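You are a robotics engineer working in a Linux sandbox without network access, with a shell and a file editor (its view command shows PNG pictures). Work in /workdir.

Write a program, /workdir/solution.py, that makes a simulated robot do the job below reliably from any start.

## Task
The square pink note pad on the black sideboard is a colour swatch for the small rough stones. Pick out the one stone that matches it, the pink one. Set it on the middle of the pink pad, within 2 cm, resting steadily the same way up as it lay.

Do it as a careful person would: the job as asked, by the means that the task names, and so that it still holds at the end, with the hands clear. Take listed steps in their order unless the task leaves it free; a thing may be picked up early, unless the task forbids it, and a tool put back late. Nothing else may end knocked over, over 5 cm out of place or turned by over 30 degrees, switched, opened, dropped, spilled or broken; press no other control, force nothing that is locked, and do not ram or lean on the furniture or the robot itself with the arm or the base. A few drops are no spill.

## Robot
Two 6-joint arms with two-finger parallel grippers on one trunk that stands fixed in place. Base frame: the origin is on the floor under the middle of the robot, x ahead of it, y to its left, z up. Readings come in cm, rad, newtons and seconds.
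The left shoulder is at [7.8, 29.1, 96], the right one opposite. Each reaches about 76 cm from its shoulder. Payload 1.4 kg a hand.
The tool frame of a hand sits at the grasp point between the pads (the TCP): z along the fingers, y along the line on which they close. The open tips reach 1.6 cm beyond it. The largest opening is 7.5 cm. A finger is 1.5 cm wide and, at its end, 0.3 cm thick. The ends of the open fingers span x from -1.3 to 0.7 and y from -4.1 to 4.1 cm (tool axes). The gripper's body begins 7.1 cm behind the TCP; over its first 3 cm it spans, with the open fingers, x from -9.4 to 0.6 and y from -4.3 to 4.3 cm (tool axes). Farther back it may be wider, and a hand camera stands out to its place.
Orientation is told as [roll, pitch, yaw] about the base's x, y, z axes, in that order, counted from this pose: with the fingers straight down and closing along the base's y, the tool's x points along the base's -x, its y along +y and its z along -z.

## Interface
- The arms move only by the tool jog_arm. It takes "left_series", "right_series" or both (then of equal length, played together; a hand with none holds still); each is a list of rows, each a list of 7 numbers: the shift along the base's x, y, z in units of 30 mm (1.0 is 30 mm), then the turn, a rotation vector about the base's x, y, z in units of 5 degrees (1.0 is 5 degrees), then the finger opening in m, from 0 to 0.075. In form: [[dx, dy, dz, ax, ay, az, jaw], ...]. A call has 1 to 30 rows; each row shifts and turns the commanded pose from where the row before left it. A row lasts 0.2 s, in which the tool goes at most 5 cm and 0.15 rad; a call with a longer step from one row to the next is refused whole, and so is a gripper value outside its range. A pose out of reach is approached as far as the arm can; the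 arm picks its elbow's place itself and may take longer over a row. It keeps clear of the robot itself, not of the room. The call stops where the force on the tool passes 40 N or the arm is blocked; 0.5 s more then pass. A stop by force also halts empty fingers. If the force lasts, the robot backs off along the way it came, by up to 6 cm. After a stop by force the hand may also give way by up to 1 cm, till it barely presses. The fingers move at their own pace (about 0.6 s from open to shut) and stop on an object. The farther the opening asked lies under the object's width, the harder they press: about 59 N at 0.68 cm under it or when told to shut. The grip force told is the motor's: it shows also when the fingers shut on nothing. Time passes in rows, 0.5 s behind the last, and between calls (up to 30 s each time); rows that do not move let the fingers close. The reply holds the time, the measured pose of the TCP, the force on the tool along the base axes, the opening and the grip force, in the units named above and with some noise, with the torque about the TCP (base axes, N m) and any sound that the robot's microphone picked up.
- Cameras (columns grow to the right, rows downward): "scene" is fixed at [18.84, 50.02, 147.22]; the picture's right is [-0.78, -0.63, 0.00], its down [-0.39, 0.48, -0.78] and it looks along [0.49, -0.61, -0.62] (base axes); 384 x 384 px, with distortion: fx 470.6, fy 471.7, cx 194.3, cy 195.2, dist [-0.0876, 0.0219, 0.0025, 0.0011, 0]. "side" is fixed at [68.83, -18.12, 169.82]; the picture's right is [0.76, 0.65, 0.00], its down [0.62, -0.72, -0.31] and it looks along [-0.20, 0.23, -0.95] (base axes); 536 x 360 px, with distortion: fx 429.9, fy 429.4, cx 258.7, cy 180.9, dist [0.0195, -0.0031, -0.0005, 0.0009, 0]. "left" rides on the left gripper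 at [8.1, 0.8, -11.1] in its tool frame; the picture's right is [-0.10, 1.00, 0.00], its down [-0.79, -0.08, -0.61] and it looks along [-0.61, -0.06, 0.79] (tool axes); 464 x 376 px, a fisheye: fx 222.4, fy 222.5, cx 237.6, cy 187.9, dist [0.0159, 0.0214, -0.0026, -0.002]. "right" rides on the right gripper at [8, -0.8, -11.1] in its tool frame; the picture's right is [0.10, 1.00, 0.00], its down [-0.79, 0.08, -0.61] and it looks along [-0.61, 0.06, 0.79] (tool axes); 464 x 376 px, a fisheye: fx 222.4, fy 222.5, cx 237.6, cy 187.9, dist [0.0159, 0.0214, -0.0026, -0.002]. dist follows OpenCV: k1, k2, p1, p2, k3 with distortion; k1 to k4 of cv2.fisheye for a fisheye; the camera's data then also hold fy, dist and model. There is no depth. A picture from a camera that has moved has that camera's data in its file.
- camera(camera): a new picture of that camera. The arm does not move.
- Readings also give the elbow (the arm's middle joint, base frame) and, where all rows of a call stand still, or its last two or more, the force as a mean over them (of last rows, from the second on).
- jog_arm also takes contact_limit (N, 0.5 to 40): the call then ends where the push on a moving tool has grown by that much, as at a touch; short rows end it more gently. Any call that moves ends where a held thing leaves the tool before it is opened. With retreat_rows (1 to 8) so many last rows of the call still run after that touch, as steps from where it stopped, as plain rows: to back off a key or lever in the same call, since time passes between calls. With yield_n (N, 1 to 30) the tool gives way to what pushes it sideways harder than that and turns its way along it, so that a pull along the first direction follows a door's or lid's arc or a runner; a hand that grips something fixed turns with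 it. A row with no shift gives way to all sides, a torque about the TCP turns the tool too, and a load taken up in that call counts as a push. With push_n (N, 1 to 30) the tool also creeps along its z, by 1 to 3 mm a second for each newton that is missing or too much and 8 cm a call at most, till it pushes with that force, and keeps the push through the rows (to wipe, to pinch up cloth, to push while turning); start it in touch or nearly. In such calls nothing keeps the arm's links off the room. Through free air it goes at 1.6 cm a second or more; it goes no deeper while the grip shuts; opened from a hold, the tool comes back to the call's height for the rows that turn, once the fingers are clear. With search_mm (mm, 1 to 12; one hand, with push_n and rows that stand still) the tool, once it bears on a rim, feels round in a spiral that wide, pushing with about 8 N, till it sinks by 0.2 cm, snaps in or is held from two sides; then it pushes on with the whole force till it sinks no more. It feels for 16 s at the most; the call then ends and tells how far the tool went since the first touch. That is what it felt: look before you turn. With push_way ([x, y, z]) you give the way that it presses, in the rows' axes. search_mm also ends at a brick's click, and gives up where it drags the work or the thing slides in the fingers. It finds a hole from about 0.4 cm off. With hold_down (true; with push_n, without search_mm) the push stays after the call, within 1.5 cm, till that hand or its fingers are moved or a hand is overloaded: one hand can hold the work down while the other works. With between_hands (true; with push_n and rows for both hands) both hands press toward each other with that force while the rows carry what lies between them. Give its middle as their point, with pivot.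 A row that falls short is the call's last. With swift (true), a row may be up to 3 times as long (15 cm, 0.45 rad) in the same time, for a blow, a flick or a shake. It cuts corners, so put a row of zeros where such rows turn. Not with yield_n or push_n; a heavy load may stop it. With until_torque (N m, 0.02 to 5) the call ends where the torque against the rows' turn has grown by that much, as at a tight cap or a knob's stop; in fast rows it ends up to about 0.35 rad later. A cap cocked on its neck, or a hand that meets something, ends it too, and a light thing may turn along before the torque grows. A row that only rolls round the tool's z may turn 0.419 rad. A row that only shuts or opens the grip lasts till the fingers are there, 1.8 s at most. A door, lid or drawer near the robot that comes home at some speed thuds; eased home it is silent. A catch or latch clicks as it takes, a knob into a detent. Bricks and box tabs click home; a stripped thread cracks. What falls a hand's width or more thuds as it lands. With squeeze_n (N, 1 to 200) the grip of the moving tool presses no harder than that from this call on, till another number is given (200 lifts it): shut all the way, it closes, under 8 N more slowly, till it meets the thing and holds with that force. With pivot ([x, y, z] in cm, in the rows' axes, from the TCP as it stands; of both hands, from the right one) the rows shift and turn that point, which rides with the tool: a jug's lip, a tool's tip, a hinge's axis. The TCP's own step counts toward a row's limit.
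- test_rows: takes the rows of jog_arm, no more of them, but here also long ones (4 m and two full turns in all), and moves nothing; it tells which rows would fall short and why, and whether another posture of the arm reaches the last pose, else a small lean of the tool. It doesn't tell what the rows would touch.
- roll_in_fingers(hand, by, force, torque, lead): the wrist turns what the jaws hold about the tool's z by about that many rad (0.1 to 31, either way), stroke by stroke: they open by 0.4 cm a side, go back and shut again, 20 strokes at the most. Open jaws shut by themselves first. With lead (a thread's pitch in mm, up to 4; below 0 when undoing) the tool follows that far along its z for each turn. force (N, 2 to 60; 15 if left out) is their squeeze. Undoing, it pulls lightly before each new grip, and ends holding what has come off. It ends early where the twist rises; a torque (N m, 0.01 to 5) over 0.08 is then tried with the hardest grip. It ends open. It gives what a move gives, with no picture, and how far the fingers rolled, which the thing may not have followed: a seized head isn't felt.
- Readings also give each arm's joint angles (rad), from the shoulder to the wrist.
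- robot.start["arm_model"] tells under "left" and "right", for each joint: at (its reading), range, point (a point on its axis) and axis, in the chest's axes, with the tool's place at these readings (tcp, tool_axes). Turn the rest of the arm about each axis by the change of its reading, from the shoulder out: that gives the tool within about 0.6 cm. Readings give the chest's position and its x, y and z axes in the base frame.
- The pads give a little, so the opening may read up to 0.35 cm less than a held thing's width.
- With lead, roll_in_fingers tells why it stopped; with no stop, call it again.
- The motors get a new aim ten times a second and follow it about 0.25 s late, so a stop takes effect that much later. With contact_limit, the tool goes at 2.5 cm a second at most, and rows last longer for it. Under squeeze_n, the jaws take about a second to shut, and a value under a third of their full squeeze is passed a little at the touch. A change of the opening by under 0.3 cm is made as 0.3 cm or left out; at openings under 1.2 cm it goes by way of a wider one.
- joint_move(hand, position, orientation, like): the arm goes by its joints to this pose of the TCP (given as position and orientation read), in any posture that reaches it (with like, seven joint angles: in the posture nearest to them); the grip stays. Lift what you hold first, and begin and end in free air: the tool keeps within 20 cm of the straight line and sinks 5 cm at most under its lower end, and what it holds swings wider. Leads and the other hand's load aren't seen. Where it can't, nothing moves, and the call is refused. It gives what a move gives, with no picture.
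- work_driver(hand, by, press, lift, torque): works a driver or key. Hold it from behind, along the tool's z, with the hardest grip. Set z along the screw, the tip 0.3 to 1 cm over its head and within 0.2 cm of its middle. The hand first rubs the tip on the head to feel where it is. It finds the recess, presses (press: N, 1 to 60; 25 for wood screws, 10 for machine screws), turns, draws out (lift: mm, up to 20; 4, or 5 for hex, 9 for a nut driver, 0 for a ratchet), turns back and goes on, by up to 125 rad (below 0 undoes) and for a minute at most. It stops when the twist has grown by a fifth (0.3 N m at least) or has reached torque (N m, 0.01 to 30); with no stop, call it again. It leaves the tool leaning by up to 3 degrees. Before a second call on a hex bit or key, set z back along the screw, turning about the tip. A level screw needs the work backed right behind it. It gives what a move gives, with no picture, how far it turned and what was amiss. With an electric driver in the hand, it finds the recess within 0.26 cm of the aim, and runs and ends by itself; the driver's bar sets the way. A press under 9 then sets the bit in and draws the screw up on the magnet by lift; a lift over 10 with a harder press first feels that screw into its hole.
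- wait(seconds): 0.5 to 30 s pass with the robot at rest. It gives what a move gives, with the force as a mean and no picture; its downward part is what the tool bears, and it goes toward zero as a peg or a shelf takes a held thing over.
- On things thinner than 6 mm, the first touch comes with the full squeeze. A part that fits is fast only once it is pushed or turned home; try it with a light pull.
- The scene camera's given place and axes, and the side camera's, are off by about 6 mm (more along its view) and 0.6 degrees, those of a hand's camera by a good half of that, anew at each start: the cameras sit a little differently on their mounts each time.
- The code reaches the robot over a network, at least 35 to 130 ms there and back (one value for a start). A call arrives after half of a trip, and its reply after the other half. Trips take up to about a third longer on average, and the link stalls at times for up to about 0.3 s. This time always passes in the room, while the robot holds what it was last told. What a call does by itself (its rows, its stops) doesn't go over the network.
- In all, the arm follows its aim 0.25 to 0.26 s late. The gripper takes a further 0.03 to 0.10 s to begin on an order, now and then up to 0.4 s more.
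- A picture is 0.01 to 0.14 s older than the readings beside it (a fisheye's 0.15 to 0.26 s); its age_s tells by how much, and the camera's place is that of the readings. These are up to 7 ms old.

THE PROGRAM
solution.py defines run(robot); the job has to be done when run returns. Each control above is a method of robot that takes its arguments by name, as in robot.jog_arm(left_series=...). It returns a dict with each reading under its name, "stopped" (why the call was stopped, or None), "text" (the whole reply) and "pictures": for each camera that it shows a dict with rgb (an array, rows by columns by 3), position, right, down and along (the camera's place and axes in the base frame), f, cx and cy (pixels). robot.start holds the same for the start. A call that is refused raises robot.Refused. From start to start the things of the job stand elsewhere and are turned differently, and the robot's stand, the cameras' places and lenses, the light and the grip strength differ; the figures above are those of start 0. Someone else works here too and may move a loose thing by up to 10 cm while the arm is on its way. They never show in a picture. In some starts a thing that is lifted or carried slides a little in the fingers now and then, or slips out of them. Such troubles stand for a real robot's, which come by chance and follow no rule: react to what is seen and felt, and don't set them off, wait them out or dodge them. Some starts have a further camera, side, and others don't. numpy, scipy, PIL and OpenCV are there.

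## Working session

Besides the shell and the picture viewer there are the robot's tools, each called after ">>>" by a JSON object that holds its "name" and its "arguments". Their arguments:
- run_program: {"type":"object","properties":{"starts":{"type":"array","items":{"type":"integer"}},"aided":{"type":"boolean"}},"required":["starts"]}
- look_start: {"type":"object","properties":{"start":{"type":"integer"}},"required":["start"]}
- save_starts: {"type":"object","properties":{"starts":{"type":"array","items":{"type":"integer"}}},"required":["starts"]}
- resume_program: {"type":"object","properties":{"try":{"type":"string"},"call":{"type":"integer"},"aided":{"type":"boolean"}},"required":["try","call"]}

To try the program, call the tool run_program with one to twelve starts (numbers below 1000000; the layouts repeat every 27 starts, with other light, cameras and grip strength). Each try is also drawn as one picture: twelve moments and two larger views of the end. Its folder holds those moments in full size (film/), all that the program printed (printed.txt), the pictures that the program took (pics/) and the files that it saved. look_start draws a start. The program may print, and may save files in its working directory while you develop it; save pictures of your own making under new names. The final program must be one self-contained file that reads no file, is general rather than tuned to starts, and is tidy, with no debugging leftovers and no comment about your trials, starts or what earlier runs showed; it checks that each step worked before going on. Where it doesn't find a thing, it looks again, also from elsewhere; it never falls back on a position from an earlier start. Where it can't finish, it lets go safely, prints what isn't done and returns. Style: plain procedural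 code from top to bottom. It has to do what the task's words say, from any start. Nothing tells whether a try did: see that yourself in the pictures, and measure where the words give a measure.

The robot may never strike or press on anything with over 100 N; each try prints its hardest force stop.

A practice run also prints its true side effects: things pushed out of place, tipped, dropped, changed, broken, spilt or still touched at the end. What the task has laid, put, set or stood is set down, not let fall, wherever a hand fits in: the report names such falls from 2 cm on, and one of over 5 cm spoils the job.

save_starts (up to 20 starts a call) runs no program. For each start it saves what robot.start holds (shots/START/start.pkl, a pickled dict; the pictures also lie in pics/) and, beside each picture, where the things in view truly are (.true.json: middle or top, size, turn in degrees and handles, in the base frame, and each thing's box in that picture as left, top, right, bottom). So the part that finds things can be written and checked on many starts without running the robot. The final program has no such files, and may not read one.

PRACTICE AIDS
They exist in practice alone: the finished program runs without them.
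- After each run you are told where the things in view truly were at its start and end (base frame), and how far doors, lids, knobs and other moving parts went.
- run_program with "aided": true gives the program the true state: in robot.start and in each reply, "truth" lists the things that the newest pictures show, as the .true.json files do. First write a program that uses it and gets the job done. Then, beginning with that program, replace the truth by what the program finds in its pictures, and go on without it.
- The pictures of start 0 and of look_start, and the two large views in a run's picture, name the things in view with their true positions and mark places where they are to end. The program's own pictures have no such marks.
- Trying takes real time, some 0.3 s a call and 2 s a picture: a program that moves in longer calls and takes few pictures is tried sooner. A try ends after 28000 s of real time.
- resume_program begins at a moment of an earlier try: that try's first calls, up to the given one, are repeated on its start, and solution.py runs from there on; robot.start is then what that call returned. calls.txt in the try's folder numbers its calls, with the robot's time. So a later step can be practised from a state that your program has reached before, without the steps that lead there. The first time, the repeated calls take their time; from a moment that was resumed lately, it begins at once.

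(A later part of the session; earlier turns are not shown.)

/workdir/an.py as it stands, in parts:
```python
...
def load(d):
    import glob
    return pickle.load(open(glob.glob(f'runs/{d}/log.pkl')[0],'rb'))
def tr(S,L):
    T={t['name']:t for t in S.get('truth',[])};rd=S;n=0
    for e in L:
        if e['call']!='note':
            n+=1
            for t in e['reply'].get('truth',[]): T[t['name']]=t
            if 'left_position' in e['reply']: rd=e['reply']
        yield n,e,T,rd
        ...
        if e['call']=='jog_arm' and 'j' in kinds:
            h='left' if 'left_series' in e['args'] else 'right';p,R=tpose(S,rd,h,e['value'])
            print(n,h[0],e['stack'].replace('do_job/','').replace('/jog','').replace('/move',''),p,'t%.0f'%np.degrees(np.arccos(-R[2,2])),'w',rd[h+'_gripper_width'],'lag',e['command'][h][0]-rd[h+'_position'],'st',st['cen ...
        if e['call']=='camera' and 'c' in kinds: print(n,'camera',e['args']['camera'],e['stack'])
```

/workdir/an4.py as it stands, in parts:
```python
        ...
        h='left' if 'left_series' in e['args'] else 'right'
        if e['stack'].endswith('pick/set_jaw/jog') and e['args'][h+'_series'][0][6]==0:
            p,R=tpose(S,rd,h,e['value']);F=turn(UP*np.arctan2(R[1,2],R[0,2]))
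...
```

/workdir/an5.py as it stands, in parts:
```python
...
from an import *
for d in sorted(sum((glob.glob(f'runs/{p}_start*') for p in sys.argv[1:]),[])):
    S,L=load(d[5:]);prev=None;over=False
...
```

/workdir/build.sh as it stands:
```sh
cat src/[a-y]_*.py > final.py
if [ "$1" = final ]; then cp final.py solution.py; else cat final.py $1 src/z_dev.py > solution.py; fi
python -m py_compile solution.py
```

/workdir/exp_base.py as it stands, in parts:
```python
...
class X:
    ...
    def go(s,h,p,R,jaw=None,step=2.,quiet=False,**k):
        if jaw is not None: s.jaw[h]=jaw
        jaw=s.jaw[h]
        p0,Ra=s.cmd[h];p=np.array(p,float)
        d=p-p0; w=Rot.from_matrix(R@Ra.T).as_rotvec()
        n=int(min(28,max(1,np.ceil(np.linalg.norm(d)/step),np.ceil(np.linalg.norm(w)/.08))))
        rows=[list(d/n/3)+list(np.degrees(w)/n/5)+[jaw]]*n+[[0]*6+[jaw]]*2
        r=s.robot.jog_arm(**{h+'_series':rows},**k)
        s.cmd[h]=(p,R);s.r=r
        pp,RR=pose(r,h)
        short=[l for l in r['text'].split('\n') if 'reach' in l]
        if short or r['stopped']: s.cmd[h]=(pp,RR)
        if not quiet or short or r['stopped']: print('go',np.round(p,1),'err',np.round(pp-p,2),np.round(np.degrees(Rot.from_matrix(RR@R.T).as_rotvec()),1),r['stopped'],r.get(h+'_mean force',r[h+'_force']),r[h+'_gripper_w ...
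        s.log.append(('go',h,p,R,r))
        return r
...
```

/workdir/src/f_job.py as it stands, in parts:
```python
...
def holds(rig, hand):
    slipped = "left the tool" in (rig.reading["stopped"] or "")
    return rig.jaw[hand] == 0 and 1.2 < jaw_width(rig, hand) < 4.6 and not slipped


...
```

>>> {"name": "run_program", "arguments": {"starts": [85,126,32,5,115,116,117,118], "aided": true}}

```text
start 85: the program ran to its end; ended at 2106 s after 660 calls; force stops 0; side effects: none; picture: runs/045_start85/film.png
truly, at the start (base frame, cm): rhodonite stone middle [66.4, 16.1, 83.5], turned -144.0 degrees; sticky notes middle [60.9, -6.7, 82.5], turned 158.0 degrees; coral piece middle [63.4, 31.3, 86.8], turned -90.0 degrees; quartz stone middle [64.7, 11.1, 83.5], turned -72.0 degrees; malachite stone middle [59.5, -30.0, 82.9], turned -90.0 degrees; stone dish middle [69.0, 12.5, 83.9], turned -90.0 degrees
truly, at the end (base frame, cm): rhodonite stone middle [60.9, -6.2, 84.0], turned -114.0 degrees; sticky notes middle [61.5, -6.1, 82.5], turned 159.0 degrees; malachite stone middle [59.5, -30.0, 82.9], turned -90.0 degrees; coral piece middle [63.4, 31.3, 86.8], turned -90.0 degrees; table flag middle [66.5, -35.7, 105.5], turned 40.0 degrees; pyrite cluster middle [62.9, -42.5, 83.9], turned -90.0 degrees; small pot middle [60.5, -53.0, 85.1], turned -90.0 degrees
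truly, parts that move: black sideboard top drawer slides from 0 (shut) to 280 (open) mm: 0 at the start, 0 to 0 on the way, 0 at the end; salt lamp switch turns from 0 (shut) to 50 (open) degrees: 50 at the start, 50 to 50 on the way, 50 at the end
l off 23.6
; FORCE TSST
l down 0.4; l down 0.4; l off 0.3
; r off 0.3
; T0 like -0.13; r down -0.1; OVER; r down 1.0; r off 1.3
; T87 like -0.46; r down -0.2; NO GRIP; r off 1.6
; T87 like -0.46; r down -0.4; spin; r down -0.7; r off 1.0
; T87 like -0.46; r down -0.3; spin; r down -1.1; r off 0.9
; T87 like -0.45; r down -0.4; UNDELIVERED LOST; r off 1.2
; T169 like -0.44; r down -0.0; OVER; r down 0.2; r off 2.6
; T169 like 0.55; r down -0.0; OVER; r down inf; UNDELIVERED LOST; r off 0.8
; T169 like 0.54; r down -0.1; OVER; r down 0.0; r off 2.6
; T169 like 0.55; r down 0.1; spin; r down -1.4; r off 0.2
; T169 like 0.52; r down -0.2; spin; r down -1.0; r off 1.0
; T169 like 0.53; r down -0.0; OVER; r down -0.0; r off 2.5
; T169 like 0.54; r down 0.1; UNDELIVERED LOST; r off 0.5
; T118 like 0.52; r down -0.4; spin; r down -0.9; r off 0.6
; T118 like 0.50; r down -0.2; spin; r down -1.0; r off 0.8
; T118 like 0.51; r down -0.2; OVER; r down -0.2; r off 0.8
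; T0 like 0.89;

start 126: the program ran to its end; ended at 743 s after 315 calls; force stops 0; side effects: none; picture: runs/045_start126/film.png
truly, at the start (base frame, cm): rhodonite stone middle [66.4, 16.1, 83.5], turned -144.0 degrees; sticky notes middle [62.7, -6.3, 82.5], turned -87.0 degrees; malachite stone middle [59.5, -30.0, 82.9], turned -90.0 degrees; coral piece middle [63.4, 31.3, 86.8], turned -90.0 degrees
truly, at the end (base frame, cm): rhodonite stone middle [63.6, -7.3, 84.0], turned -119.0 degrees; sticky notes middle [63.8, -7.4, 82.5], turned -86.0 degrees; malachite stone middle [59.5, -30.0, 82.9], turned -90.0 degrees; coral piece middle [63.4, 31.3, 86.8], turned -90.0 degrees; table flag middle [66.5, -35.7, 105.5], turned 40.0 degrees; pyrite cluster middle [62.8, -42.5, 83.9], turned -90.0 degrees; small pot middle [60.5, -53.0, 85.1], turned -90.0 degrees
truly, parts that move: black sideboard top drawer slides from 0 (shut) to 280 (open) mm: 0 at the start, 0 to 0 on the way, 0 at the end; salt lamp switch turns from 0 (shut) to 50 (open) degrees: 50 at the start, 50 to 50 on the way, 50 at the end
l off 22.8
; FORCE TSST
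l down 0.3; l down 0.2; l off 0.4
; r off 0.4
; T0 like -0.14; r down 0.1; OVER; r down -0.0; r off 2.6
; T172 like -0.45; r down 0.0; UNDELIVERED LOST; r off 2.2
; T169 like -0.47; r down 0.1; spin; r down -1.1; r off 0.8
; T169 like -0.43; r down 0.1; UNDELIVERED LOST; r off 1.7
; T172 like -0.45; r down 0.3; spin; r down -0.9; r off 0.7
; T172 like -0.43; MOVED stone [-0.11  2.03  0.  ] t 525.8; r down 0.4; OVER; r down 0.3; r off 2.2
; T0 like 0.87; r down 0.3; r down 0.2; r off 0.4
;

start 32: the program ran to its end; ended at 864 s after 390 calls; force stops 0; side effects: none; picture: runs/045_start32/film.png
truly, at the start (base frame, cm): rhodonite stone middle [66.4, 6.1, 83.5], turned -144.0 degrees; sticky notes middle [61.9, -14.6, 82.5], turned 2.0 degrees; quartz stone middle [64.7, 1.1, 83.5], turned -72.0 degrees
truly, at the end (base frame, cm): rhodonite stone middle [64.6, -13.2, 84.0], turned -123.0 degrees; sticky notes middle [64.7, -13.3, 82.5], turned 5.0 degrees; malachite stone middle [59.5, -40.0, 82.9], turned -90.0 degrees; coral piece middle [63.4, 21.3, 86.8], turned -90.0 degrees; table flag middle [66.5, -45.7, 105.5], turned 40.0 degrees
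truly, parts that move: black sideboard top drawer slides from 0 (shut) to 280 (open) mm: 0 at the start, 0 to 0 on the way, 0 at the end; salt lamp switch turns from 0 (shut) to 50 (open) degrees: 50 at the start, 50 to 50 on the way, 50 at the end
l off 21.3
; FORCE T
l down 0.2; l down 0.2; l off 0.3
; r off 0.3
; T0 like -0.09; r down 0.1; OVER; r down -0.1; r off 1.2
; T69 like 0.61; r down -0.3; OVER; r down -0.3; r off 1.0
; T118 like 0.49; r down -0.3; spin; r down -1.0; r off 0.7
; T118 like 0.54; r down -0.3; spin; r down -1.0; r off 0.6
; T118 like 0.57; r down -0.4; OVER; r down inf; UNDELIVERED held; r down 0.0; r off 0.4
; T118 like 0.57; r down -0.2; OVER; r down 0.1; r off 1.6
; T0 like 0.85; r down 0.1; r down -0.1; r off 0.1
;

start 5: the program ran to its end; ended at 2524 s after 742 calls; force stops 0; side effects: none; picture: runs/045_start5/film.png
truly, at the start (base frame, cm): rhodonite stone middle [66.4, 6.1, 83.5], turned -144.0 degrees; sticky notes middle [61.9, -14.6, 82.5], turned 2.0 degrees; quartz stone middle [64.7, 1.1, 83.5], turned -72.0 degrees; malachite stone middle [59.5, -40.0, 82.9], turned -90.0 degrees; quartz stone middle [69.0, -2.0, 83.7], turned 0.0 degrees
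truly, at the end (base frame, cm): rhodonite stone middle [64.6, -14.9, 84.0], turned 3.0 degrees; sticky notes middle [64.8, -14.8, 82.5], turned 2.0 degrees; malachite stone middle [59.5, -40.0, 82.9], turned -90.0 degrees; coral piece middle [63.4, 21.3, 86.8], turned -90.0 degrees; table flag middle [66.5, -45.7, 105.5], turned 40.0 degrees
truly, parts that move: salt lamp switch turns from 0 (shut) to 50 (open) degrees: 50 at the start, 50 to 50 on the way, 50 at the end; black sideboard top drawer slides from 0 (shut) to 280 (open) mm: 0 at the start, 0 to 0 on the way, 0 at the end
l off 21.2
; FORCE TSST
l down -0.0; l down -0.2; l off 0.4
; r off 0.4
; T0 like -0.08; r down 0.4; OVER; r down 0.4; r off 2.7
; T0 like -0.16; r down 0.6; spin; r down -1.5; r off 0.6
; T0 like -0.19; r down 0.3; spin; r down -1.2; r off 0.7
; T0 like -0.10; r down 0.3; OVER; r down 0.4; r off 1.2
; T69 like 0.61; r down 0.2; NO GRIP; r off 1.2
; T87 like 0.53; r down 0.1; OVER; r down 0.3; r off 1.6
; T118 like 0.51; r down 0.1; spin; r down -1.1; r off 0.5
; T118 like 0.55; r down 0.1; spin; r down -1.0; r off 0.5
; T118 like 0.59; r down 0.1; OVER; r down 1.0; r off 2.7
; T118 like 0.51; r down 0.5; spin; r down -1.3; r off 0.1
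; T118 like 0.60; r down -0.0; spin; r down -0.8; r off 0.7
; T118 like 0.58; r down 0.1; OVER; r down inf; UNDELIVERED held; r down 0.0; r off 1.0
; T118 like 0.59; r down 0.1; OVER; r down 0.2; r off 1.8
; T117 like 0.48; r down 0.2; UNDELIVERED LOST; r off 1.8
; T117 like 0.49; r down 0.0; spin; r down -0.9; r off 1.6
; T117 like 0.54; r down 0.3; OVER; r down 0.3; r off 2.5
; T0 like 0.82; r down 0.5; r down 0.2; r off 0.5
;

start 115: the program ran to its end; ended at 1985 s after 636 calls; force stops 0; side effects: none; picture: runs/045_start115/film.png
truly, at the start (base frame, cm): rhodonite stone middle [66.4, 16.1, 83.5], turned -144.0 degrees; sticky notes middle [61.3, -17.1, 82.5], turned -83.0 degrees; malachite stone middle [59.5, -30.0, 82.9], turned -90.0 degrees; quartz stone middle [64.7, 11.1, 83.5], turned -72.0 degrees; coral piece middle [63.4, 31.3, 86.8], turned -90.0 degrees; stone dish middle [69.0, 12.5, 83.9], turned -90.0 degrees; table flag middle [66.5, -35.7, 105.5], turned 40.0 degrees; quartz stone middle [69.0, 8.0, 83.7], turned 0.0 degrees
truly, at the end (base frame, cm): rhodonite stone middle [61.8, -16.4, 84.0], turned -123.0 degrees; sticky notes middle [61.8, -16.3, 82.5], turned -84.0 degrees; malachite stone middle [59.5, -30.0, 82.9], turned -90.0 degrees; coral piece middle [63.4, 31.3, 86.8], turned -90.0 degrees; table flag middle [66.5, -35.7, 105.5], turned 40.0 degrees; pyrite cluster middle [62.8, -42.5, 83.9], turned -90.0 degrees; small pot middle [60.5, -53.0, 85.1], turned -90.0 degrees
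truly, parts that move: black sideboard top drawer slides from 0 (shut) to 280 (open) mm: 0 at the start, 0 to 0 on the way, 0 at the end; salt lamp switch turns from 0 (shut) to 50 (open) degrees: 50 at the start, 50 to 50 on the way, 50 at the end
l off 33.4
; FORCE TT
l down -0.3; l down -0.3; l off 0.4
; r off 0.3
; T0 like -0.07; r down -0.1; OVER; r down 0.2; r off 1.2
; T87 like -0.43; r down -0.4; NO GRIP; r off 1.3
; T87 like -0.47; r down -0.5; OVER; r down -0.1; r off 0.7
; T59 like 0.47; r down -0.4; OVER; r down inf; UNDELIVERED LOST; r off 1.2
; T87 like 0.56; r down -0.2; OVER; r down -0.3; r off 0.7
; T172 like 0.53; r down -0.3; UNDELIVERED LOST; r off 1.0
; T172 like 0.52; r down -0.4; spin; r down -0.8; r off 0.5
; T172 like 0.51; r down -0.1; spin; r down -0.9; r off 0.4
; T172 like 0.49; r down -0.1; UNDELIVERED LOST; r off 2.1
; T117 like 0.46; r down -0.3; OVER; r down -0.0; r off 0.5
; T118 like 0.56; r down -0.3; spin; r down -1.1; r off 0.1
; T118 like 0.53; r down -0.3; spin; r down -1.0; r off 0.4
; T118 like 0.51; r down -0.3; OVER; r down inf; UNDELIVERED LOST; r off 2.4
; T0 like 0.86; r down -0.1; r down -0.4; r off 0.3
;

start 116: the program ran to its end; ended at 964 s after 366 calls; force stops 0; side effects: none; picture: runs/045_start116/film.png
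truly, at the start (base frame, cm): rhodonite stone middle [51.4, 16.1, 83.5], turned -144.0 degrees; sticky notes middle [48.0, -11.8, 82.5], turned 16.0 degrees; malachite stone middle [44.5, -30.0, 82.9], turned -90.0 degrees; coral piece middle [48.4, 31.3, 86.8], turned -90.0 degrees; table flag middle [51.5, -35.7, 105.5], turned 40.0 degrees; salt lamp middle [61.0, -12.5, 92.2], turned -90.0 degrees; quartz stone middle [49.7, 11.1, 83.5], turned -72.0 degrees; quartz stone middle [54.0, 8.0, 83.7], turned 0.0 degrees; pile of bulletins middle [58.9, 51.1, 86.3], turned -93.0 degrees; document folder middle [59.0, 51.0, 83.7], turned -88.0 degrees; pyrite cluster middle [47.8, -42.5, 83.9], turned -90.0 degrees; stone dish middle [54.0, 12.5, 83.9], turned -90.0 degrees; cactus carving middle [65.0, -28.0, 89.5], turned -30.0 degrees; agate stone middle [58.3, 11.1, 83.4], turned 72.0 degrees; obsidian stone middle [56.6, 16.1, 83.6], turned 144.0 degrees; brass trophy middle [70.0, 0.0, 89.8], turned -80.0 degrees
truly, at the end (base frame, cm): rhodonite stone middle [48.3, -13.6, 84.0], turned 131.0 degrees; sticky notes middle [48.1, -13.8, 82.5], turned 11.0 degrees; malachite stone middle [44.5, -30.0, 82.9], turned -90.0 degrees; table flag middle [51.5, -35.7, 105.5], turned 40.0 degrees; coral piece middle [48.4, 31.3, 86.8], turned -90.0 degrees; pyrite cluster middle [47.8, -42.5, 83.9], turned -90.0 degrees; small pot middle [45.5, -53.0, 85.1], turned -90.0 degrees; quartz stone middle [49.7, 10.8, 83.5], turned -86.0 degrees; table flag middle [53.5, -51.2, 105.5], turned 40.0 degrees; stone dish middle [54.0, 12.5, 83.9], turned -90.0 degrees; obsidian stone middle [56.6, 16.1, 83.6], turned 144.0 degrees; quartz stone middle [54.0, 8.0, 83.7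], turned 0.0 degrees; salt lamp middle [61.0, -12.5, 92.2], turned -90.0 degrees; cactus carving middle [65.0, -28.0, 89.5], turned -30.0 degrees; agate stone middle [58.3, 11.1, 83.4], turned 72.0 degrees; pile of bulletins middle [58.9, 51.1, 86.3], turned -93.0 degrees
truly, parts that move: black sideboard top drawer slides from 0 (shut) to 280 (open) mm: 0 at the start, 0 to 0 on the way, 0 at the end; salt lamp switch turns from 0 (shut) to 50 (open) degrees: 50 at the start, 50 to 50 on the way, 50 at the end
l off 27.9
; FORCE TT
l down -0.6; UNDELIVERED LOST; l off 28.1
; T0 like -0.04; l down -0.5; UNDELIVERED LOST; l off 27.4
; T0 like -0.04; l down -0.7; OVER; l down inf; UNDELIVERED LOST; l off 3.7
; r off 3.7
; T0 like -0.19; r down -0.6; OVER; r down -0.6; r off 0.5
; T117 like 0.47; r down -0.2; NO GRIP; r off 0.4
; T117 like 0.47; r down -0.2; UNDELIVERED LOST; r off 2.1
; T169 like 0.48; r down -0.2; OVER; r down -0.2; r off 1.8
; T0 like 0.83; r down -0.2; UNDELIVERED LOST; r off 2.4
; T0 like 0.83; r down -0.1; UNDELIVERED LOST; r off 2.4
; T0 like 0.82; r down -0.2; UNDELIVERED LOST; r off 2.4
; T0 like 0.81; r down -0.1; r down 0.4; r off 0.2
;

start 117: the program ran to its end; ended at 361 s after 179 calls; force stops 0; side effects: none; picture: runs/045_start117/film.png
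truly, at the start (base frame, cm): rhodonite stone middle [66.4, 11.1, 83.5], turned -144.0 degrees; sticky notes middle [59.8, -17.3, 82.5], turned -148.0 degrees; malachite stone middle [59.5, -35.0, 82.9], turned -90.0 degrees; coral piece middle [63.4, 26.3, 86.8], turned -90.0 degrees
truly, at the end (base frame, cm): rhodonite stone middle [60.2, -16.9, 84.0], turned -176.0 degrees; sticky notes middle [60.2, -17.0, 82.5], turned -148.0 degrees; malachite stone middle [59.5, -35.0, 82.9], turned -90.0 degrees; coral piece middle [63.4, 26.3, 86.8], turned -90.0 degrees; table flag middle [66.5, -40.7, 105.5], turned 40.0 degrees; pyrite cluster middle [62.8, -47.5, 83.9], turned -90.0 degrees
truly, parts that move: black sideboard top drawer slides from 0 (shut) to 280 (open) mm: 0 at the start, 0 to 0 on the way, 0 at the end; salt lamp switch turns from 0 (shut) to 50 (open) degrees: 50 at the start, 50 to 50 on the way, 50 at the end
l off 29.5
; FORCE T
l down 0.0; l down 0.0; l off 0.3
; r off 0.4
; T0 like -0.12; r down 0.2; OVER; r down 0.1; r off 1.8
; T169 like 0.57; r down 0.1; OVER; r down 0.1; r off 1.8
; T0 like 0.91; r down 0.2; r down 0.0; r off 0.1
;

start 118: the program ran to its end; ended at 633 s after 288 calls; force stops 0; side effects: none; picture: runs/045_start118/film.png
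truly, at the start (base frame, cm): rhodonite stone middle [66.4, 16.1, 83.5], turned -144.0 degrees; sticky notes middle [59.3, -15.8, 82.5], turned -18.0 degrees; malachite stone middle [59.5, -30.0, 82.9], turned -90.0 degrees; quartz stone middle [64.7, 11.1, 83.5], turned -72.0 degrees; coral piece middle [63.4, 31.3, 86.8], turned -90.0 degrees; table flag middle [66.5, -35.7, 105.5], turned 40.0 degrees; stone dish middle [69.0, 12.5, 83.9], turned -90.0 degrees; quartz stone middle [69.0, 8.0, 83.7], turned 0.0 degrees
truly, at the end (base frame, cm): rhodonite stone middle [59.2, -15.8, 84.0], turned 164.0 degrees; sticky notes middle [59.5, -16.0, 82.5], turned -15.0 degrees; malachite stone middle [59.5, -30.0, 82.9], turned -90.0 degrees; coral piece middle [63.4, 31.3, 86.8], turned -90.0 degrees; table flag middle [66.5, -35.7, 105.5], turned 40.0 degrees; pyrite cluster middle [62.8, -42.5, 83.9], turned -90.0 degrees; small pot middle [60.5, -53.0, 85.1], turned -90.0 degrees
truly, parts that move: salt lamp switch turns from 0 (shut) to 50 (open) degrees: 50 at the start, 50 to 50 on the way, 50 at the end; black sideboard top drawer slides from 0 (shut) to 280 (open) mm: 0 at the start, 0 to 0 on the way, 0 at the end
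l off 32.8
; FORCE TST
l down -0.4; l down 0.6; l off 0.5
; r off 0.3
; T0 like -0.07; r down -0.0; OVER; r down 0.1; r off 1.3
; T87 like -0.45; r down -0.3; NO GRIP; r off 1.5
; T87 like -0.44; r down -0.6; spin; r down -0.7; r off 0.8
; T87 like -0.49; r down -0.3; OVER; r down -0.4; r off 1.0
; T172 like 0.50; r down -0.2; OVER; r down -0.1; r off 2.5
; T0 like 0.92; r down 0.1; r down -0.1; r off 0.4
;
```

```bash
cd /workdir && export OMP_NUM_THREADS=1 OPENBLAS_NUM_THREADS=1 && rm -rf src_v10 && cp -r src src_v10 && cat > an7.py <<'EOF'
import sys,glob
from an import *
tot=lost=0
for d in sorted(sum((glob.glob(f'runs/{p}_start*') for p in sys.argv[1:]),[])):
    S,L=load(d[5:]);k=l=0;out=''
    for n,e,T,rd in tr(S,L):
        if e['call']!='jog_arm': continue
        h='left' if 'left_series' in e['args'] else 'right';st=T['rhodonite stone']
        if e['stack'].endswith('pick/set_jaw/jog'): w=rd[h+'_gripper_width'];s0=st;t0=rd['clock'];first=True;f=rd[h+'_gripper_force']
        elif 'deliver' in e['stack']:
            k+=first
            if 'left the tool' in (rd['stopped'] or ''):
                l+=1;out+=' [%s%s %s w%.2f T%d d%.1f dyaw%d]'%(h[0],'R' if first else '-',rd['stopped'][15:17],w,s0['tilt'],np.linalg.norm(np.subtract(st['centre'],s0['centre'])),(st['yaw']-s0['yaw']+180)%360-180)
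            first=False
    print(d[5:],l,'/',k,out)
EOF
python an7.py 044 045
```

```text
044_start113 0 / 4 
044_start123 0 / 4 
044_start126 1 / 6  [rR 5  w2.83 T171 d1.0 dyaw3]
044_start59 0 / 3 
044_start85 1 / 8  [r- 4  w2.55 T83 d0.8 dyaw2]
044_start86 2 / 9  [rR 6  w2.94 T0 d0.8 dyaw5] [rR 6  w3.00 T172 d1.2 dyaw-4]
045_start115 4 / 14  [r- 23 w3.48 T59 d1.1 dyaw-3] [rR 6  w2.94 T177 d1.5 dyaw-3] [rR 6  w2.94 T172 d2.3 dyaw-22] [r- 4  w2.84 T118 d0.7 dyaw121]
045_start116 7 / 10  [lR 6  w2.89 T0 d0.2 dyaw-37] [lR 6  w2.86 T2 d0.1 dyaw4] [l- 26 w2.82 T0 d24.3 dyaw-130] [rR 6  w1.90 T95 d2.2 dyaw16] [rR 4  w2.96 T6 d0.2 dyaw1] [rR 3  w2.96 T9 d0.2 dyaw-4] [rR 4  w2.99 T9 d0.2 dyaw-9]
045_start117 0 / 4 
045_start118 0 / 6 
045_start126 2 / 8  [rR 6  w2.81 T173 d1.1 dyaw-13] [rR 6  w3.21 T169 d1.4 dyaw-2]
045_start32 0 / 8 
045_start5 1 / 17  [rR 4  w2.46 T112 d0.7 dyaw-20]
045_start85 3 / 15  [r- 6  w3.54 T87 d1.7 dyaw-104] [r- 8  w3.07 T162 d3.6 dyaw9] [rR 6  w2.93 T169 d2.0 dyaw2]
```

```bash
cd /workdir && sh build.sh final && diff <(cat src_v9/[a-y]_*.py) solution.py; grep -n -i -E "truth|pickle|open\(|print\(" solution.py; md5sum solution.py
```

```text
52c52,55
< OVER_YAW, OVER_TILT = 122, -42  # set down from the side like this, the stone gets a quarter turn over
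---
> OVER = 122, -42  # set down with this yaw and tilt, the stone gets a quarter turn over
> SPUN = -58, PAD_TILT  # and with these it is only spun round, so that it goes over in another direction next
> TURNS = OVER, SPUN, SPUN, OVER, SPUN, SPUN, OVER, SPUN
> HOLD_BACK = 1.5  # turned like that, the wide hand may meet the dish; it then stays so far short of the pad's middle
54c57
< ROUNDS = 14
---
> ROUNDS = 30
374c377,378
<         prior={}, value={}, sights=[], misfit=0.0, latest={}, failures=0, home=None, grip=None, upset=False)
---
>         prior={}, value={}, sights=[], misfit=0.0, latest={},
>         failures=0, turns=0, stalls=0, home=None, grip=None, upset=False)
704c708,709
<             if spot(rig, view, name):
---
>             sought = not (sight and on_pad(rig, where(rig, name)))  # from low down, pink on pink can deceive
>             if spot(rig, view, name, sought=sought):
706c711
<             else:
---
>             elif sought:
767,768c772,773
<     if on_pad(rig, stone):
<         tilt, opening = PAD_TILT, WIDE_OPEN
---
>     if on_pad(rig, stone):  # with no neighbours about, the fingers can reach well round it
>         tilt, back, opening = PAD_TILT, SKID, 2 * stone_radius(rig) + 3.5 * FINGER_ROOM
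770a776
>         back = GRIP_BACK if stray or rig.failures else GRIP_BACK + SKID  # too far back, it is squeezed out
774d779
<     back = GRIP_BACK if stray or rig.failures else GRIP_BACK + SKID  # a grip too far back squeezes the stone out
784c789,790
<         if not holds(rig, hand) or rig.grip.width < LEAST_GRIP * min(width, 2 * stone_radius(rig)):
---
>         least = LEAST_GRIP - 0.1 * rig.failures  # a stone that stands on its edge gives no wider grip
>         if not holds(rig, hand) or rig.grip.width < least * min(width, 2 * stone_radius(rig)):
792c798
<     """The tool's pose that sets the stone on the pad a quarter turn over, if this hand reaches it."""
---
>     """The tool's pose that sets the stone on the pad with its next turn, if this hand reaches it."""
795c801,802
<     axes = tool_axes(heading - OVER_YAW * np.sign(arm.base[1]), OVER_TILT)
---
>     yaw, tilt = TURNS[rig.turns % len(TURNS)]
>     axes = tool_axes(heading - yaw * np.sign(arm.base[1]), tilt)
797c804
<     short = max(0, ELBOW_SLACK - posture(arm, as_read(rig, hand, (place, axes))).slack)
---
>     short = max(HOLD_BACK if rig.stalls else 0, ELBOW_SLACK - posture(arm, as_read(rig, hand, (place, axes))).slack)
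815a823,834
> def set_down(rig, hand):
>     """Lowers the stone at the pad, with a turn if another face than at first is up. Tells whether it rests."""
>     turned = turned_landing(rig, hand) if rig.upset and not rig.grip.stray and rig.stalls < 3 else None
>     if rig.upset and not turned and off_middle(rig, where(rig, "stone")) < NEAR_ENOUGH:
>         raise RuntimeError("the hand has no room to turn the stone back over")
>     rests = touch_down(rig, hand, turned or landing(rig, hand)) < 1.6
>     if turned and holds(rig, hand):
>         rig.turns += rests
>         rig.stalls += not rests
>     return rests and holds(rig, hand)
> 
> 
833,835c852
<             turned = turned_landing(rig, hand) if rig.upset and not rig.grip.stray else None
<             early = touch_down(rig, hand, turned or landing(rig, hand))
<             return early < 1.6 and holds(rig, hand)
---
>             return set_down(rig, hand)
19:# How far the readings may be from the truth (one standard deviation).
934:        print("Not done: the pink stone is not set on the pad as asked;", trouble)
eaf3bde73f703dfbce5c944882f7a350  solution.py
```

>>> {"name": "run_program", "arguments": {"starts": [136,137,138,139,140,141,142,143,144,145,146,147]}}

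```text
start 136: the program ran to its end; ended at 91 s after 48 calls; force stops 0; side effects: none; picture: runs/046_start136/film.png
truly, at the start (base frame, cm): rhodonite stone middle [66.4, 11.1, 83.5], turned -144.0 degrees; sticky notes middle [60.0, -12.9, 82.5], turned 85.0 degrees; coral piece middle [63.4, 26.3, 86.8], turned -90.0 degrees
truly, at the end (base frame, cm): rhodonite stone middle [59.4, -12.6, 84.0], turned -175.0 degrees; sticky notes middle [60.0, -12.9, 82.5], turned 85.0 degrees; malachite stone middle [59.5, -35.0, 82.9], turned -90.0 degrees; coral piece middle [63.4, 26.3, 86.8], turned -90.0 degrees; table flag middle [66.5, -40.7, 105.5], turned 40.0 degrees; pyrite cluster middle [62.8, -47.5, 83.9], turned -90.0 degrees
truly, parts that move: black sideboard top drawer slides from 0 (shut) to 280 (open) mm: 0 at the start, 0 to 0 on the way, 0 at the end

start 137: the program ran to its end; ended at 825 s after 401 calls; force stops 0; side effects: none; picture: runs/046_start137/film.png
truly, at the start (base frame, cm): rhodonite stone middle [66.4, 11.1, 83.5], turned -144.0 degrees; sticky notes middle [61.9, -13.7, 82.5], turned -160.0 degrees; malachite stone middle [59.5, -35.0, 82.9], turned -90.0 degrees; coral piece middle [63.4, 26.3, 86.8], turned -90.0 degrees; quartz stone middle [64.7, 6.1, 83.5], turned -72.0 degrees
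truly, at the end (base frame, cm): rhodonite stone middle [62.8, -13.5, 84.0], turned -9.0 degrees; sticky notes middle [62.4, -13.5, 82.5], turned -160.0 degrees; malachite stone middle [59.5, -35.0, 82.9], turned -90.0 degrees; coral piece middle [63.4, 26.3, 86.8], turned -90.0 degrees; table flag middle [66.5, -40.7, 105.5], turned 40.0 degrees; pyrite cluster middle [62.8, -47.5, 83.9], turned -90.0 degrees
truly, parts that move: salt lamp switch turns from 0 (shut) to 50 (open) degrees: 50 at the start, 50 to 50 on the way, 50 at the end; black sideboard top drawer slides from 0 (shut) to 280 (open) mm: 0 at the start, 0 to 0 on the way, 0 at the end

start 138: the program ran to its end; ended at 89 s after 46 calls; force stops 0; side effects: none; picture: runs/046_start138/film.png
truly, at the start (base frame, cm): rhodonite stone middle [66.4, 16.1, 83.5], turned -144.0 degrees; sticky notes middle [60.2, -9.5, 82.5], turned 42.0 degrees; quartz stone middle [64.7, 11.1, 83.5], turned -72.0 degrees; coral piece middle [63.4, 31.3, 86.8], turned -90.0 degrees; stone dish middle [69.0, 12.5, 83.9], turned -90.0 degrees; quartz stone middle [69.0, 8.0, 83.7], turned 0.0 degrees; malachite stone middle [59.5, -30.0, 82.9], turned -90.0 degrees
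truly, at the end (base frame, cm): rhodonite stone middle [60.4, -9.7, 84.0], turned -175.0 degrees; sticky notes middle [60.2, -9.5, 82.5], turned 42.0 degrees; malachite stone middle [59.5, -30.0, 82.9], turned -90.0 degrees; coral piece middle [63.4, 31.3, 86.8], turned -90.0 degrees; table flag middle [66.5, -35.7, 105.5], turned 40.0 degrees; pyrite cluster middle [62.8, -42.5, 83.9], turned -90.0 degrees; small pot middle [60.5, -53.0, 85.1], turned -90.0 degrees
truly, parts that move: salt lamp switch turns from 0 (shut) to 50 (open) degrees: 50 at the start, 50 to 50 on the way, 50 at the end; black sideboard top drawer slides from 0 (shut) to 280 (open) mm: 0 at the start, 0 to 0 on the way, 0 at the end

start 139: the program ran to its end; ended at 91 s after 46 calls; force stops 0; side effects: none; picture: runs/046_start139/film.png
truly, at the start (base frame, cm): rhodonite stone middle [66.4, 16.1, 83.5], turned -144.0 degrees; sticky notes middle [60.9, -6.7, 82.5], turned 158.0 degrees; coral piece middle [63.4, 31.3, 86.8], turned -90.0 degrees; quartz stone middle [64.7, 11.1, 83.5], turned -72.0 degrees; malachite stone middle [59.5, -30.0, 82.9], turned -90.0 degrees; stone dish middle [69.0, 12.5, 83.9], turned -90.0 degrees; quartz stone middle [69.0, 8.0, 83.7], turned 0.0 degrees
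truly, at the end (base frame, cm): rhodonite stone middle [60.6, -6.7, 84.0], turned -169.0 degrees; sticky notes middle [60.9, -6.7, 82.5], turned 159.0 degrees; malachite stone middle [59.5, -30.0, 82.9], turned -90.0 degrees; coral piece middle [63.4, 31.3, 86.8], turned -90.0 degrees; table flag middle [66.5, -35.7, 105.5], turned 40.0 degrees; pyrite cluster middle [62.9, -42.5, 83.9], turned -90.0 degrees; small pot middle [60.5, -53.0, 85.1], turned -90.0 degrees
truly, parts that move: salt lamp switch turns from 0 (shut) to 50 (open) degrees: 50 at the start, 50 to 50 on the way, 50 at the end; black sideboard top drawer slides from 0 (shut) to 280 (open) mm: 0 at the start, 0 to 0 on the way, 0 at the end

start 140: the program ran to its end; ended at 99 s after 54 calls; force stops 0; side effects: none; picture: runs/046_start140/film.png
truly, at the start (base frame, cm): rhodonite stone middle [66.4, 6.1, 83.5], turned -144.0 degrees; sticky notes middle [61.9, -14.6, 82.5], turned 2.0 degrees; coral piece middle [63.4, 21.3, 86.8], turned -90.0 degrees; quartz stone middle [64.7, 1.1, 83.5], turned -72.0 degrees; malachite stone middle [59.5, -40.0, 82.9], turned -90.0 degrees; stone dish middle [69.0, 2.5, 83.9], turned -90.0 degrees; quartz stone middle [69.0, -2.0, 83.7], turned 0.0 degrees
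truly, at the end (base frame, cm): rhodonite stone middle [61.9, -15.0, 84.0], turned -176.0 degrees; sticky notes middle [62.3, -15.0, 82.5], turned 3.0 degrees; malachite stone middle [59.5, -40.0, 82.9], turned -90.0 degrees; coral piece middle [63.4, 21.3, 86.8], turned -90.0 degrees; table flag middle [66.5, -45.7, 105.5], turned 40.0 degrees
truly, parts that move: salt lamp switch turns from 0 (shut) to 50 (open) degrees: 50 at the start, 50 to 50 on the way, 50 at the end; black sideboard top drawer slides from 0 (shut) to 280 (open) mm: 0 at the start, 0 to 0 on the way, 0 at the end

start 141: the program ran to its end; ended at 110 s after 58 calls; force stops 0; side effects: none; picture: runs/046_start141/film.png
truly, at the start (base frame, cm): rhodonite stone middle [66.4, 6.1, 83.5], turned -144.0 degrees; sticky notes middle [59.9, -17.1, 82.5], turned -36.0 degrees; quartz stone middle [64.7, 1.1, 83.5], turned -72.0 degrees; malachite stone middle [59.5, -40.0, 82.9], turned -90.0 degrees; quartz stone middle [69.0, -2.0, 83.7], turned 0.0 degrees; coral piece middle [63.4, 21.3, 86.8], turned -90.0 degrees
truly, at the end (base frame, cm): rhodonite stone middle [59.7, -16.3, 84.0], turned -172.0 degrees; sticky notes middle [60.0, -17.3, 82.5], turned -35.0 degrees; malachite stone middle [59.5, -40.0, 82.9], turned -90.0 degrees; coral piece middle [63.4, 21.3, 86.8], turned -90.0 degrees; table flag middle [66.5, -45.7, 105.5], turned 40.0 degrees
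truly, parts that move: black sideboard top drawer slides from 0 (shut) to 280 (open) mm: 0 at the start, 0 to 0 on the way, 0 at the end

start 142: the program ran to its end; ended at 97 s after 49 calls; force stops 0; side effects: none; picture: runs/046_start142/film.png
truly, at the start (base frame, cm): rhodonite stone middle [66.4, 16.1, 83.5], turned -144.0 degrees; sticky notes middle [61.3, -17.1, 82.5], turned -83.0 degrees; quartz stone middle [64.7, 11.1, 83.5], turned -72.0 degrees; coral piece middle [63.4, 31.3, 86.8], turned -90.0 degrees; stone dish middle [69.0, 12.5, 83.9], turned -90.0 degrees; quartz stone middle [69.0, 8.0, 83.7], turned 0.0 degrees; malachite stone middle [59.5, -30.0, 82.9], turned -90.0 degrees
truly, at the end (base frame, cm): rhodonite stone middle [61.4, -17.5, 84.0], turned -178.0 degrees; sticky notes middle [61.3, -17.1, 82.5], turned -83.0 degrees; malachite stone middle [59.5, -30.0, 82.9], turned -90.0 degrees; coral piece middle [63.4, 31.3, 86.8], turned -90.0 degrees; table flag middle [66.5, -35.7, 105.5], turned 40.0 degrees; pyrite cluster middle [62.8, -42.5, 83.9], turned -90.0 degrees; small pot middle [60.5, -53.0, 85.1], turned -90.0 degrees
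truly, parts that move: salt lamp switch turns from 0 (shut) to 50 (open) degrees: 50 at the start, 50 to 50 on the way, 50 at the end; black sideboard top drawer slides from 0 (shut) to 280 (open) mm: 0 at the start, 0 to 0 on the way, 0 at the end

start 143: the program ran to its end; ended at 95 s after 50 calls; force stops 0; side effects: none; picture: runs/046_start143/film.png
truly, at the start (base frame, cm): rhodonite stone middle [51.4, 16.1, 83.5], turned -144.0 degrees; sticky notes middle [48.0, -11.8, 82.5], turned 16.0 degrees; coral piece middle [48.4, 31.3, 86.8], turned -90.0 degrees; malachite stone middle [44.5, -30.0, 82.9], turned -90.0 degrees; quartz stone middle [49.7, 11.1, 83.5], turned -72.0 degrees; quartz stone middle [54.0, 8.0, 83.7], turned 0.0 degrees; salt lamp middle [61.0, -12.5, 92.2], turned -90.0 degrees; pile of bulletins middle [58.9, 51.1, 86.3], turned -93.0 degrees; document folder middle [59.0, 51.0, 83.7], turned -88.0 degrees; stone dish middle [54.0, 12.5, 83.9], turned -90.0 degrees; table flag middle [51.5, -35.7, 105.5], turned 40.0 degrees; agate stone middle [58.3, 11.1, 83.4], turned 72.0 degrees; obsidian stone middle [56.6, 16.1, 83.6], turned 144.0 degrees; pyrite cluster middle [47.8, -42.5, 83.9], turned -90.0 degrees
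truly, at the end (base frame, cm): rhodonite stone middle [48.0, -12.0, 84.0], turned -177.0 degrees; sticky notes middle [48.0, -11.9, 82.5], turned 16.0 degrees; malachite stone middle [44.5, -30.0, 82.9], turned -90.0 degrees; table flag middle [51.5, -35.7, 105.5], turned 40.0 degrees; coral piece middle [48.4, 31.3, 86.8], turned -90.0 degrees; pyrite cluster middle [47.8, -42.5, 83.9], turned -90.0 degrees; small pot middle [45.5, -53.0, 85.1], turned -90.0 degrees; quartz stone middle [49.7, 11.0, 83.5], turned -73.0 degrees; table flag middle [53.5, -51.2, 105.5], turned 40.0 degrees; stone dish middle [54.0, 12.5, 83.9], turned -90.0 degrees; obsidian stone middle [56.6, 16.1, 83.6], turned 144.0 degrees; quartz stone middle [54.0, 8.0, 83.7], turned 0.0 degrees; salt lamp middle [61.0, -12.5, 92.2], turned -90.0 degrees; cactus carving middle [65.0, -28.0, 89.5], turned -30.0 degrees; agate stone middle [58.3, 11.1, 83.4], turned 72.0 degrees; pile of bulletins middle [58.9, 51.1, 86.3], turned -93.0 degrees
truly, parts that move: black sideboard top drawer slides from 0 (shut) to 280 (open) mm: 0 at the start, 0 to 0 on the way, 0 at the end

start 144: the program ran to its end; ended at 303 s after 159 calls; force stops 0; side effects: none; picture: runs/046_start144/film.png
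truly, at the start (base frame, cm): rhodonite stone middle [66.4, 11.1, 83.5], turned -144.0 degrees; sticky notes middle [59.8, -17.3, 82.5], turned -148.0 degrees; malachite stone middle [59.5, -35.0, 82.9], turned -90.0 degrees; coral piece middle [63.4, 26.3, 86.8], turned -90.0 degrees
truly, at the end (base frame, cm): rhodonite stone middle [59.9, -17.5, 84.0], turned -180.0 degrees; sticky notes middle [59.8, -17.3, 82.5], turned -148.0 degrees; malachite stone middle [59.5, -35.0, 82.9], turned -90.0 degrees; coral piece middle [63.4, 26.3, 86.8], turned -90.0 degrees; table flag middle [66.5, -40.7, 105.5], turned 40.0 degrees; pyrite cluster middle [62.8, -47.5, 83.9], turned -90.0 degrees
truly, parts that move: salt lamp switch turns from 0 (shut) to 50 (open) degrees: 50 at the start, 50 to 50 on the way, 50 at the end; black sideboard top drawer slides from 0 (shut) to 280 (open) mm: 0 at the start, 0 to 0 on the way, 0 at the end

start 145: the program ran to its end; ended at 113 s after 60 calls; force stops 0; side effects: none; picture: runs/046_start145/film.png
truly, at the start (base frame, cm): rhodonite stone middle [66.4, 16.1, 83.5], turned -144.0 degrees; sticky notes middle [59.3, -15.8, 82.5], turned -18.0 degrees; malachite stone middle [59.5, -30.0, 82.9], turned -90.0 degrees; quartz stone middle [64.7, 11.1, 83.5], turned -72.0 degrees; coral piece middle [63.4, 31.3, 86.8], turned -90.0 degrees; table flag middle [66.5, -35.7, 105.5], turned 40.0 degrees; stone dish middle [69.0, 12.5, 83.9], turned -90.0 degrees; quartz stone middle [69.0, 8.0, 83.7], turned 0.0 degrees
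truly, at the end (base frame, cm): rhodonite stone middle [59.6, -16.1, 84.0], turned -176.0 degrees; sticky notes middle [59.3, -15.8, 82.5], turned -18.0 degrees; malachite stone middle [59.5, -30.0, 82.9], turned -90.0 degrees; coral piece middle [63.4, 31.3, 86.8], turned -90.0 degrees; table flag middle [66.5, -35.7, 105.5], turned 40.0 degrees; pyrite cluster middle [62.8, -42.5, 83.9], turned -90.0 degrees; small pot middle [60.5, -53.0, 85.1], turned -90.0 degrees
truly, parts that move: salt lamp switch turns from 0 (shut) to 50 (open) degrees: 50 at the start, 50 to 50 on the way, 50 at the end; black sideboard top drawer slides from 0 (shut) to 280 (open) mm: 0 at the start, 0 to 0 on the way, 0 at the end

start 146: the program ran to its end; ended at 104 s after 54 calls; force stops 0; side effects: none; picture: runs/046_start146/film.png
truly, at the start (base frame, cm): rhodonite stone middle [66.4, 6.1, 83.5], turned -144.0 degrees; sticky notes middle [62.3, -17.0, 82.5], turned -145.0 degrees; malachite stone middle [59.5, -40.0, 82.9], turned -90.0 degrees; coral piece middle [63.4, 21.3, 86.8], turned -90.0 degrees; quartz stone middle [64.7, 1.1, 83.5], turned -72.0 degrees
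truly, at the end (base frame, cm): rhodonite stone middle [62.1, -16.7, 84.0], turned -177.0 degrees; sticky notes middle [62.3, -17.0, 82.5], turned -145.0 degrees; malachite stone middle [59.5, -40.0, 82.9], turned -90.0 degrees; coral piece middle [63.4, 21.3, 86.8], turned -90.0 degrees; table flag middle [66.5, -45.7, 105.5], turned 40.0 degrees
truly, parts that move: black sideboard top drawer slides from 0 (shut) to 280 (open) mm: 0 at the start, 0 to 0 on the way, 0 at the end

start 147: the program ran to its end; ended at 99 s after 54 calls; force stops 0; side effects: none; picture: runs/046_start147/film.png
truly, at the start (base frame, cm): rhodonite stone middle [66.4, 16.1, 83.5], turned -144.0 degrees; sticky notes middle [62.6, -12.0, 82.5], turned 59.0 degrees; quartz stone middle [64.7, 11.1, 83.5], turned -72.0 degrees; coral piece middle [63.4, 31.3, 86.8], turned -90.0 degrees; stone dish middle [69.0, 12.5, 83.9], turned -90.0 degrees; malachite stone middle [59.5, -30.0, 82.9], turned -90.0 degrees; quartz stone middle [69.0, 8.0, 83.7], turned 0.0 degrees
truly, at the end (base frame, cm): rhodonite stone middle [62.2, -12.0, 84.0], turned -174.0 degrees; sticky notes middle [62.6, -12.0, 82.5], turned 59.0 degrees; malachite stone middle [59.5, -30.0, 82.9], turned -90.0 degrees; coral piece middle [63.4, 31.3, 86.8], turned -90.0 degrees; table flag middle [66.5, -35.7, 105.5], turned 40.0 degrees; pyrite cluster middle [62.9, -42.5, 83.9], turned -90.0 degrees
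truly, parts that move: salt lamp switch turns from 0 (shut) to 50 (open) degrees: 50 at the start, 50 to 50 on the way, 50 at the end; black sideboard top drawer slides from 0 (shut) to 280 (open) mm: 0 at the start, 0 to 0 on the way, 0 at the end
```

```bash
cd /workdir && md5sum solution.py && wc -l solution.py && ls -d */ | head -50 && ls -d *046* */046* 2>/dev/null; cat m128.py; echo ------; cat m128b.py
```

```text
eaf3bde73f703dfbce5c944882f7a350  solution.py
939 solution.py
__pycache__/
pics/
runs/
shots/
src/
src_v10/
src_v2/
src_v3/
src_v4/
src_v5/
src_v6/
src_v7/
src_v8/
src_v9/
start0/
v/
runs/046_start136
runs/046_start137
runs/046_start138
runs/046_start139
runs/046_start140
runs/046_start141
runs/046_start142
runs/046_start143
runs/046_start144
runs/046_start145
runs/046_start146
runs/046_start147
import glob,json,numpy as np,cv2,sys
d=sys.argv[1]
fs=sorted(glob.glob(f'runs/{d}/pics/*.png'),key=lambda f:int(f.split('/')[-1].split('_')[0]))
fs=[f for f in fs if not f.split('/')[-1].startswith('000')]
lo,hi=int(sys.argv[2]),int(sys.argv[3])
ims=[]
for f in fs[lo:hi]:
    im=cv2.imread(f); im=cv2.resize(im,(348,282)); cv2.putText(im,f.split('/')[-1][:-4],(3,15),0,0.5,(0,255,255),1); ims.append(im)
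while len(ims)%4: ims.append(np.zeros_like(ims[0]))
cv2.imwrite('tmp_m.png',np.vstack([np.hstack(ims[i:i+4]) for i in range(0,len(ims),4)]))
------
import glob,json,numpy as np,cv2,sys
d=sys.argv[1]
fs=sorted(glob.glob(f'runs/{d}/pics/*.png'),key=lambda f:int(f.split('/')[-1].split('_')[0]))
fs=[f for f in fs if not f.split('/')[-1].startswith('000')]
ims=[]
for f in fs:
    j=json.load(open(f[:-4]+'.json'))
    if abs(j['right'][2])<0.45: continue
    im=cv2.imread(f)
    if 'right' in f: c=im[20:170,300:450]
    else: c=im[10:160,30:180]
    c=cv2.resize(c,(330,330),interpolation=cv2.INTER_CUBIC); cv2.putText(c,f.split('/')[-1][:-4],(3,15),0,0.5,(0,255,255),1); ims.append(c)
while len(ims)%4: ims.append(np.zeros_like(ims[0]))
cv2.imwrite('tmp_m.png',np.vstack([np.hstack(ims[i:i+4]) for i in range(0,len(ims),4)]))
```

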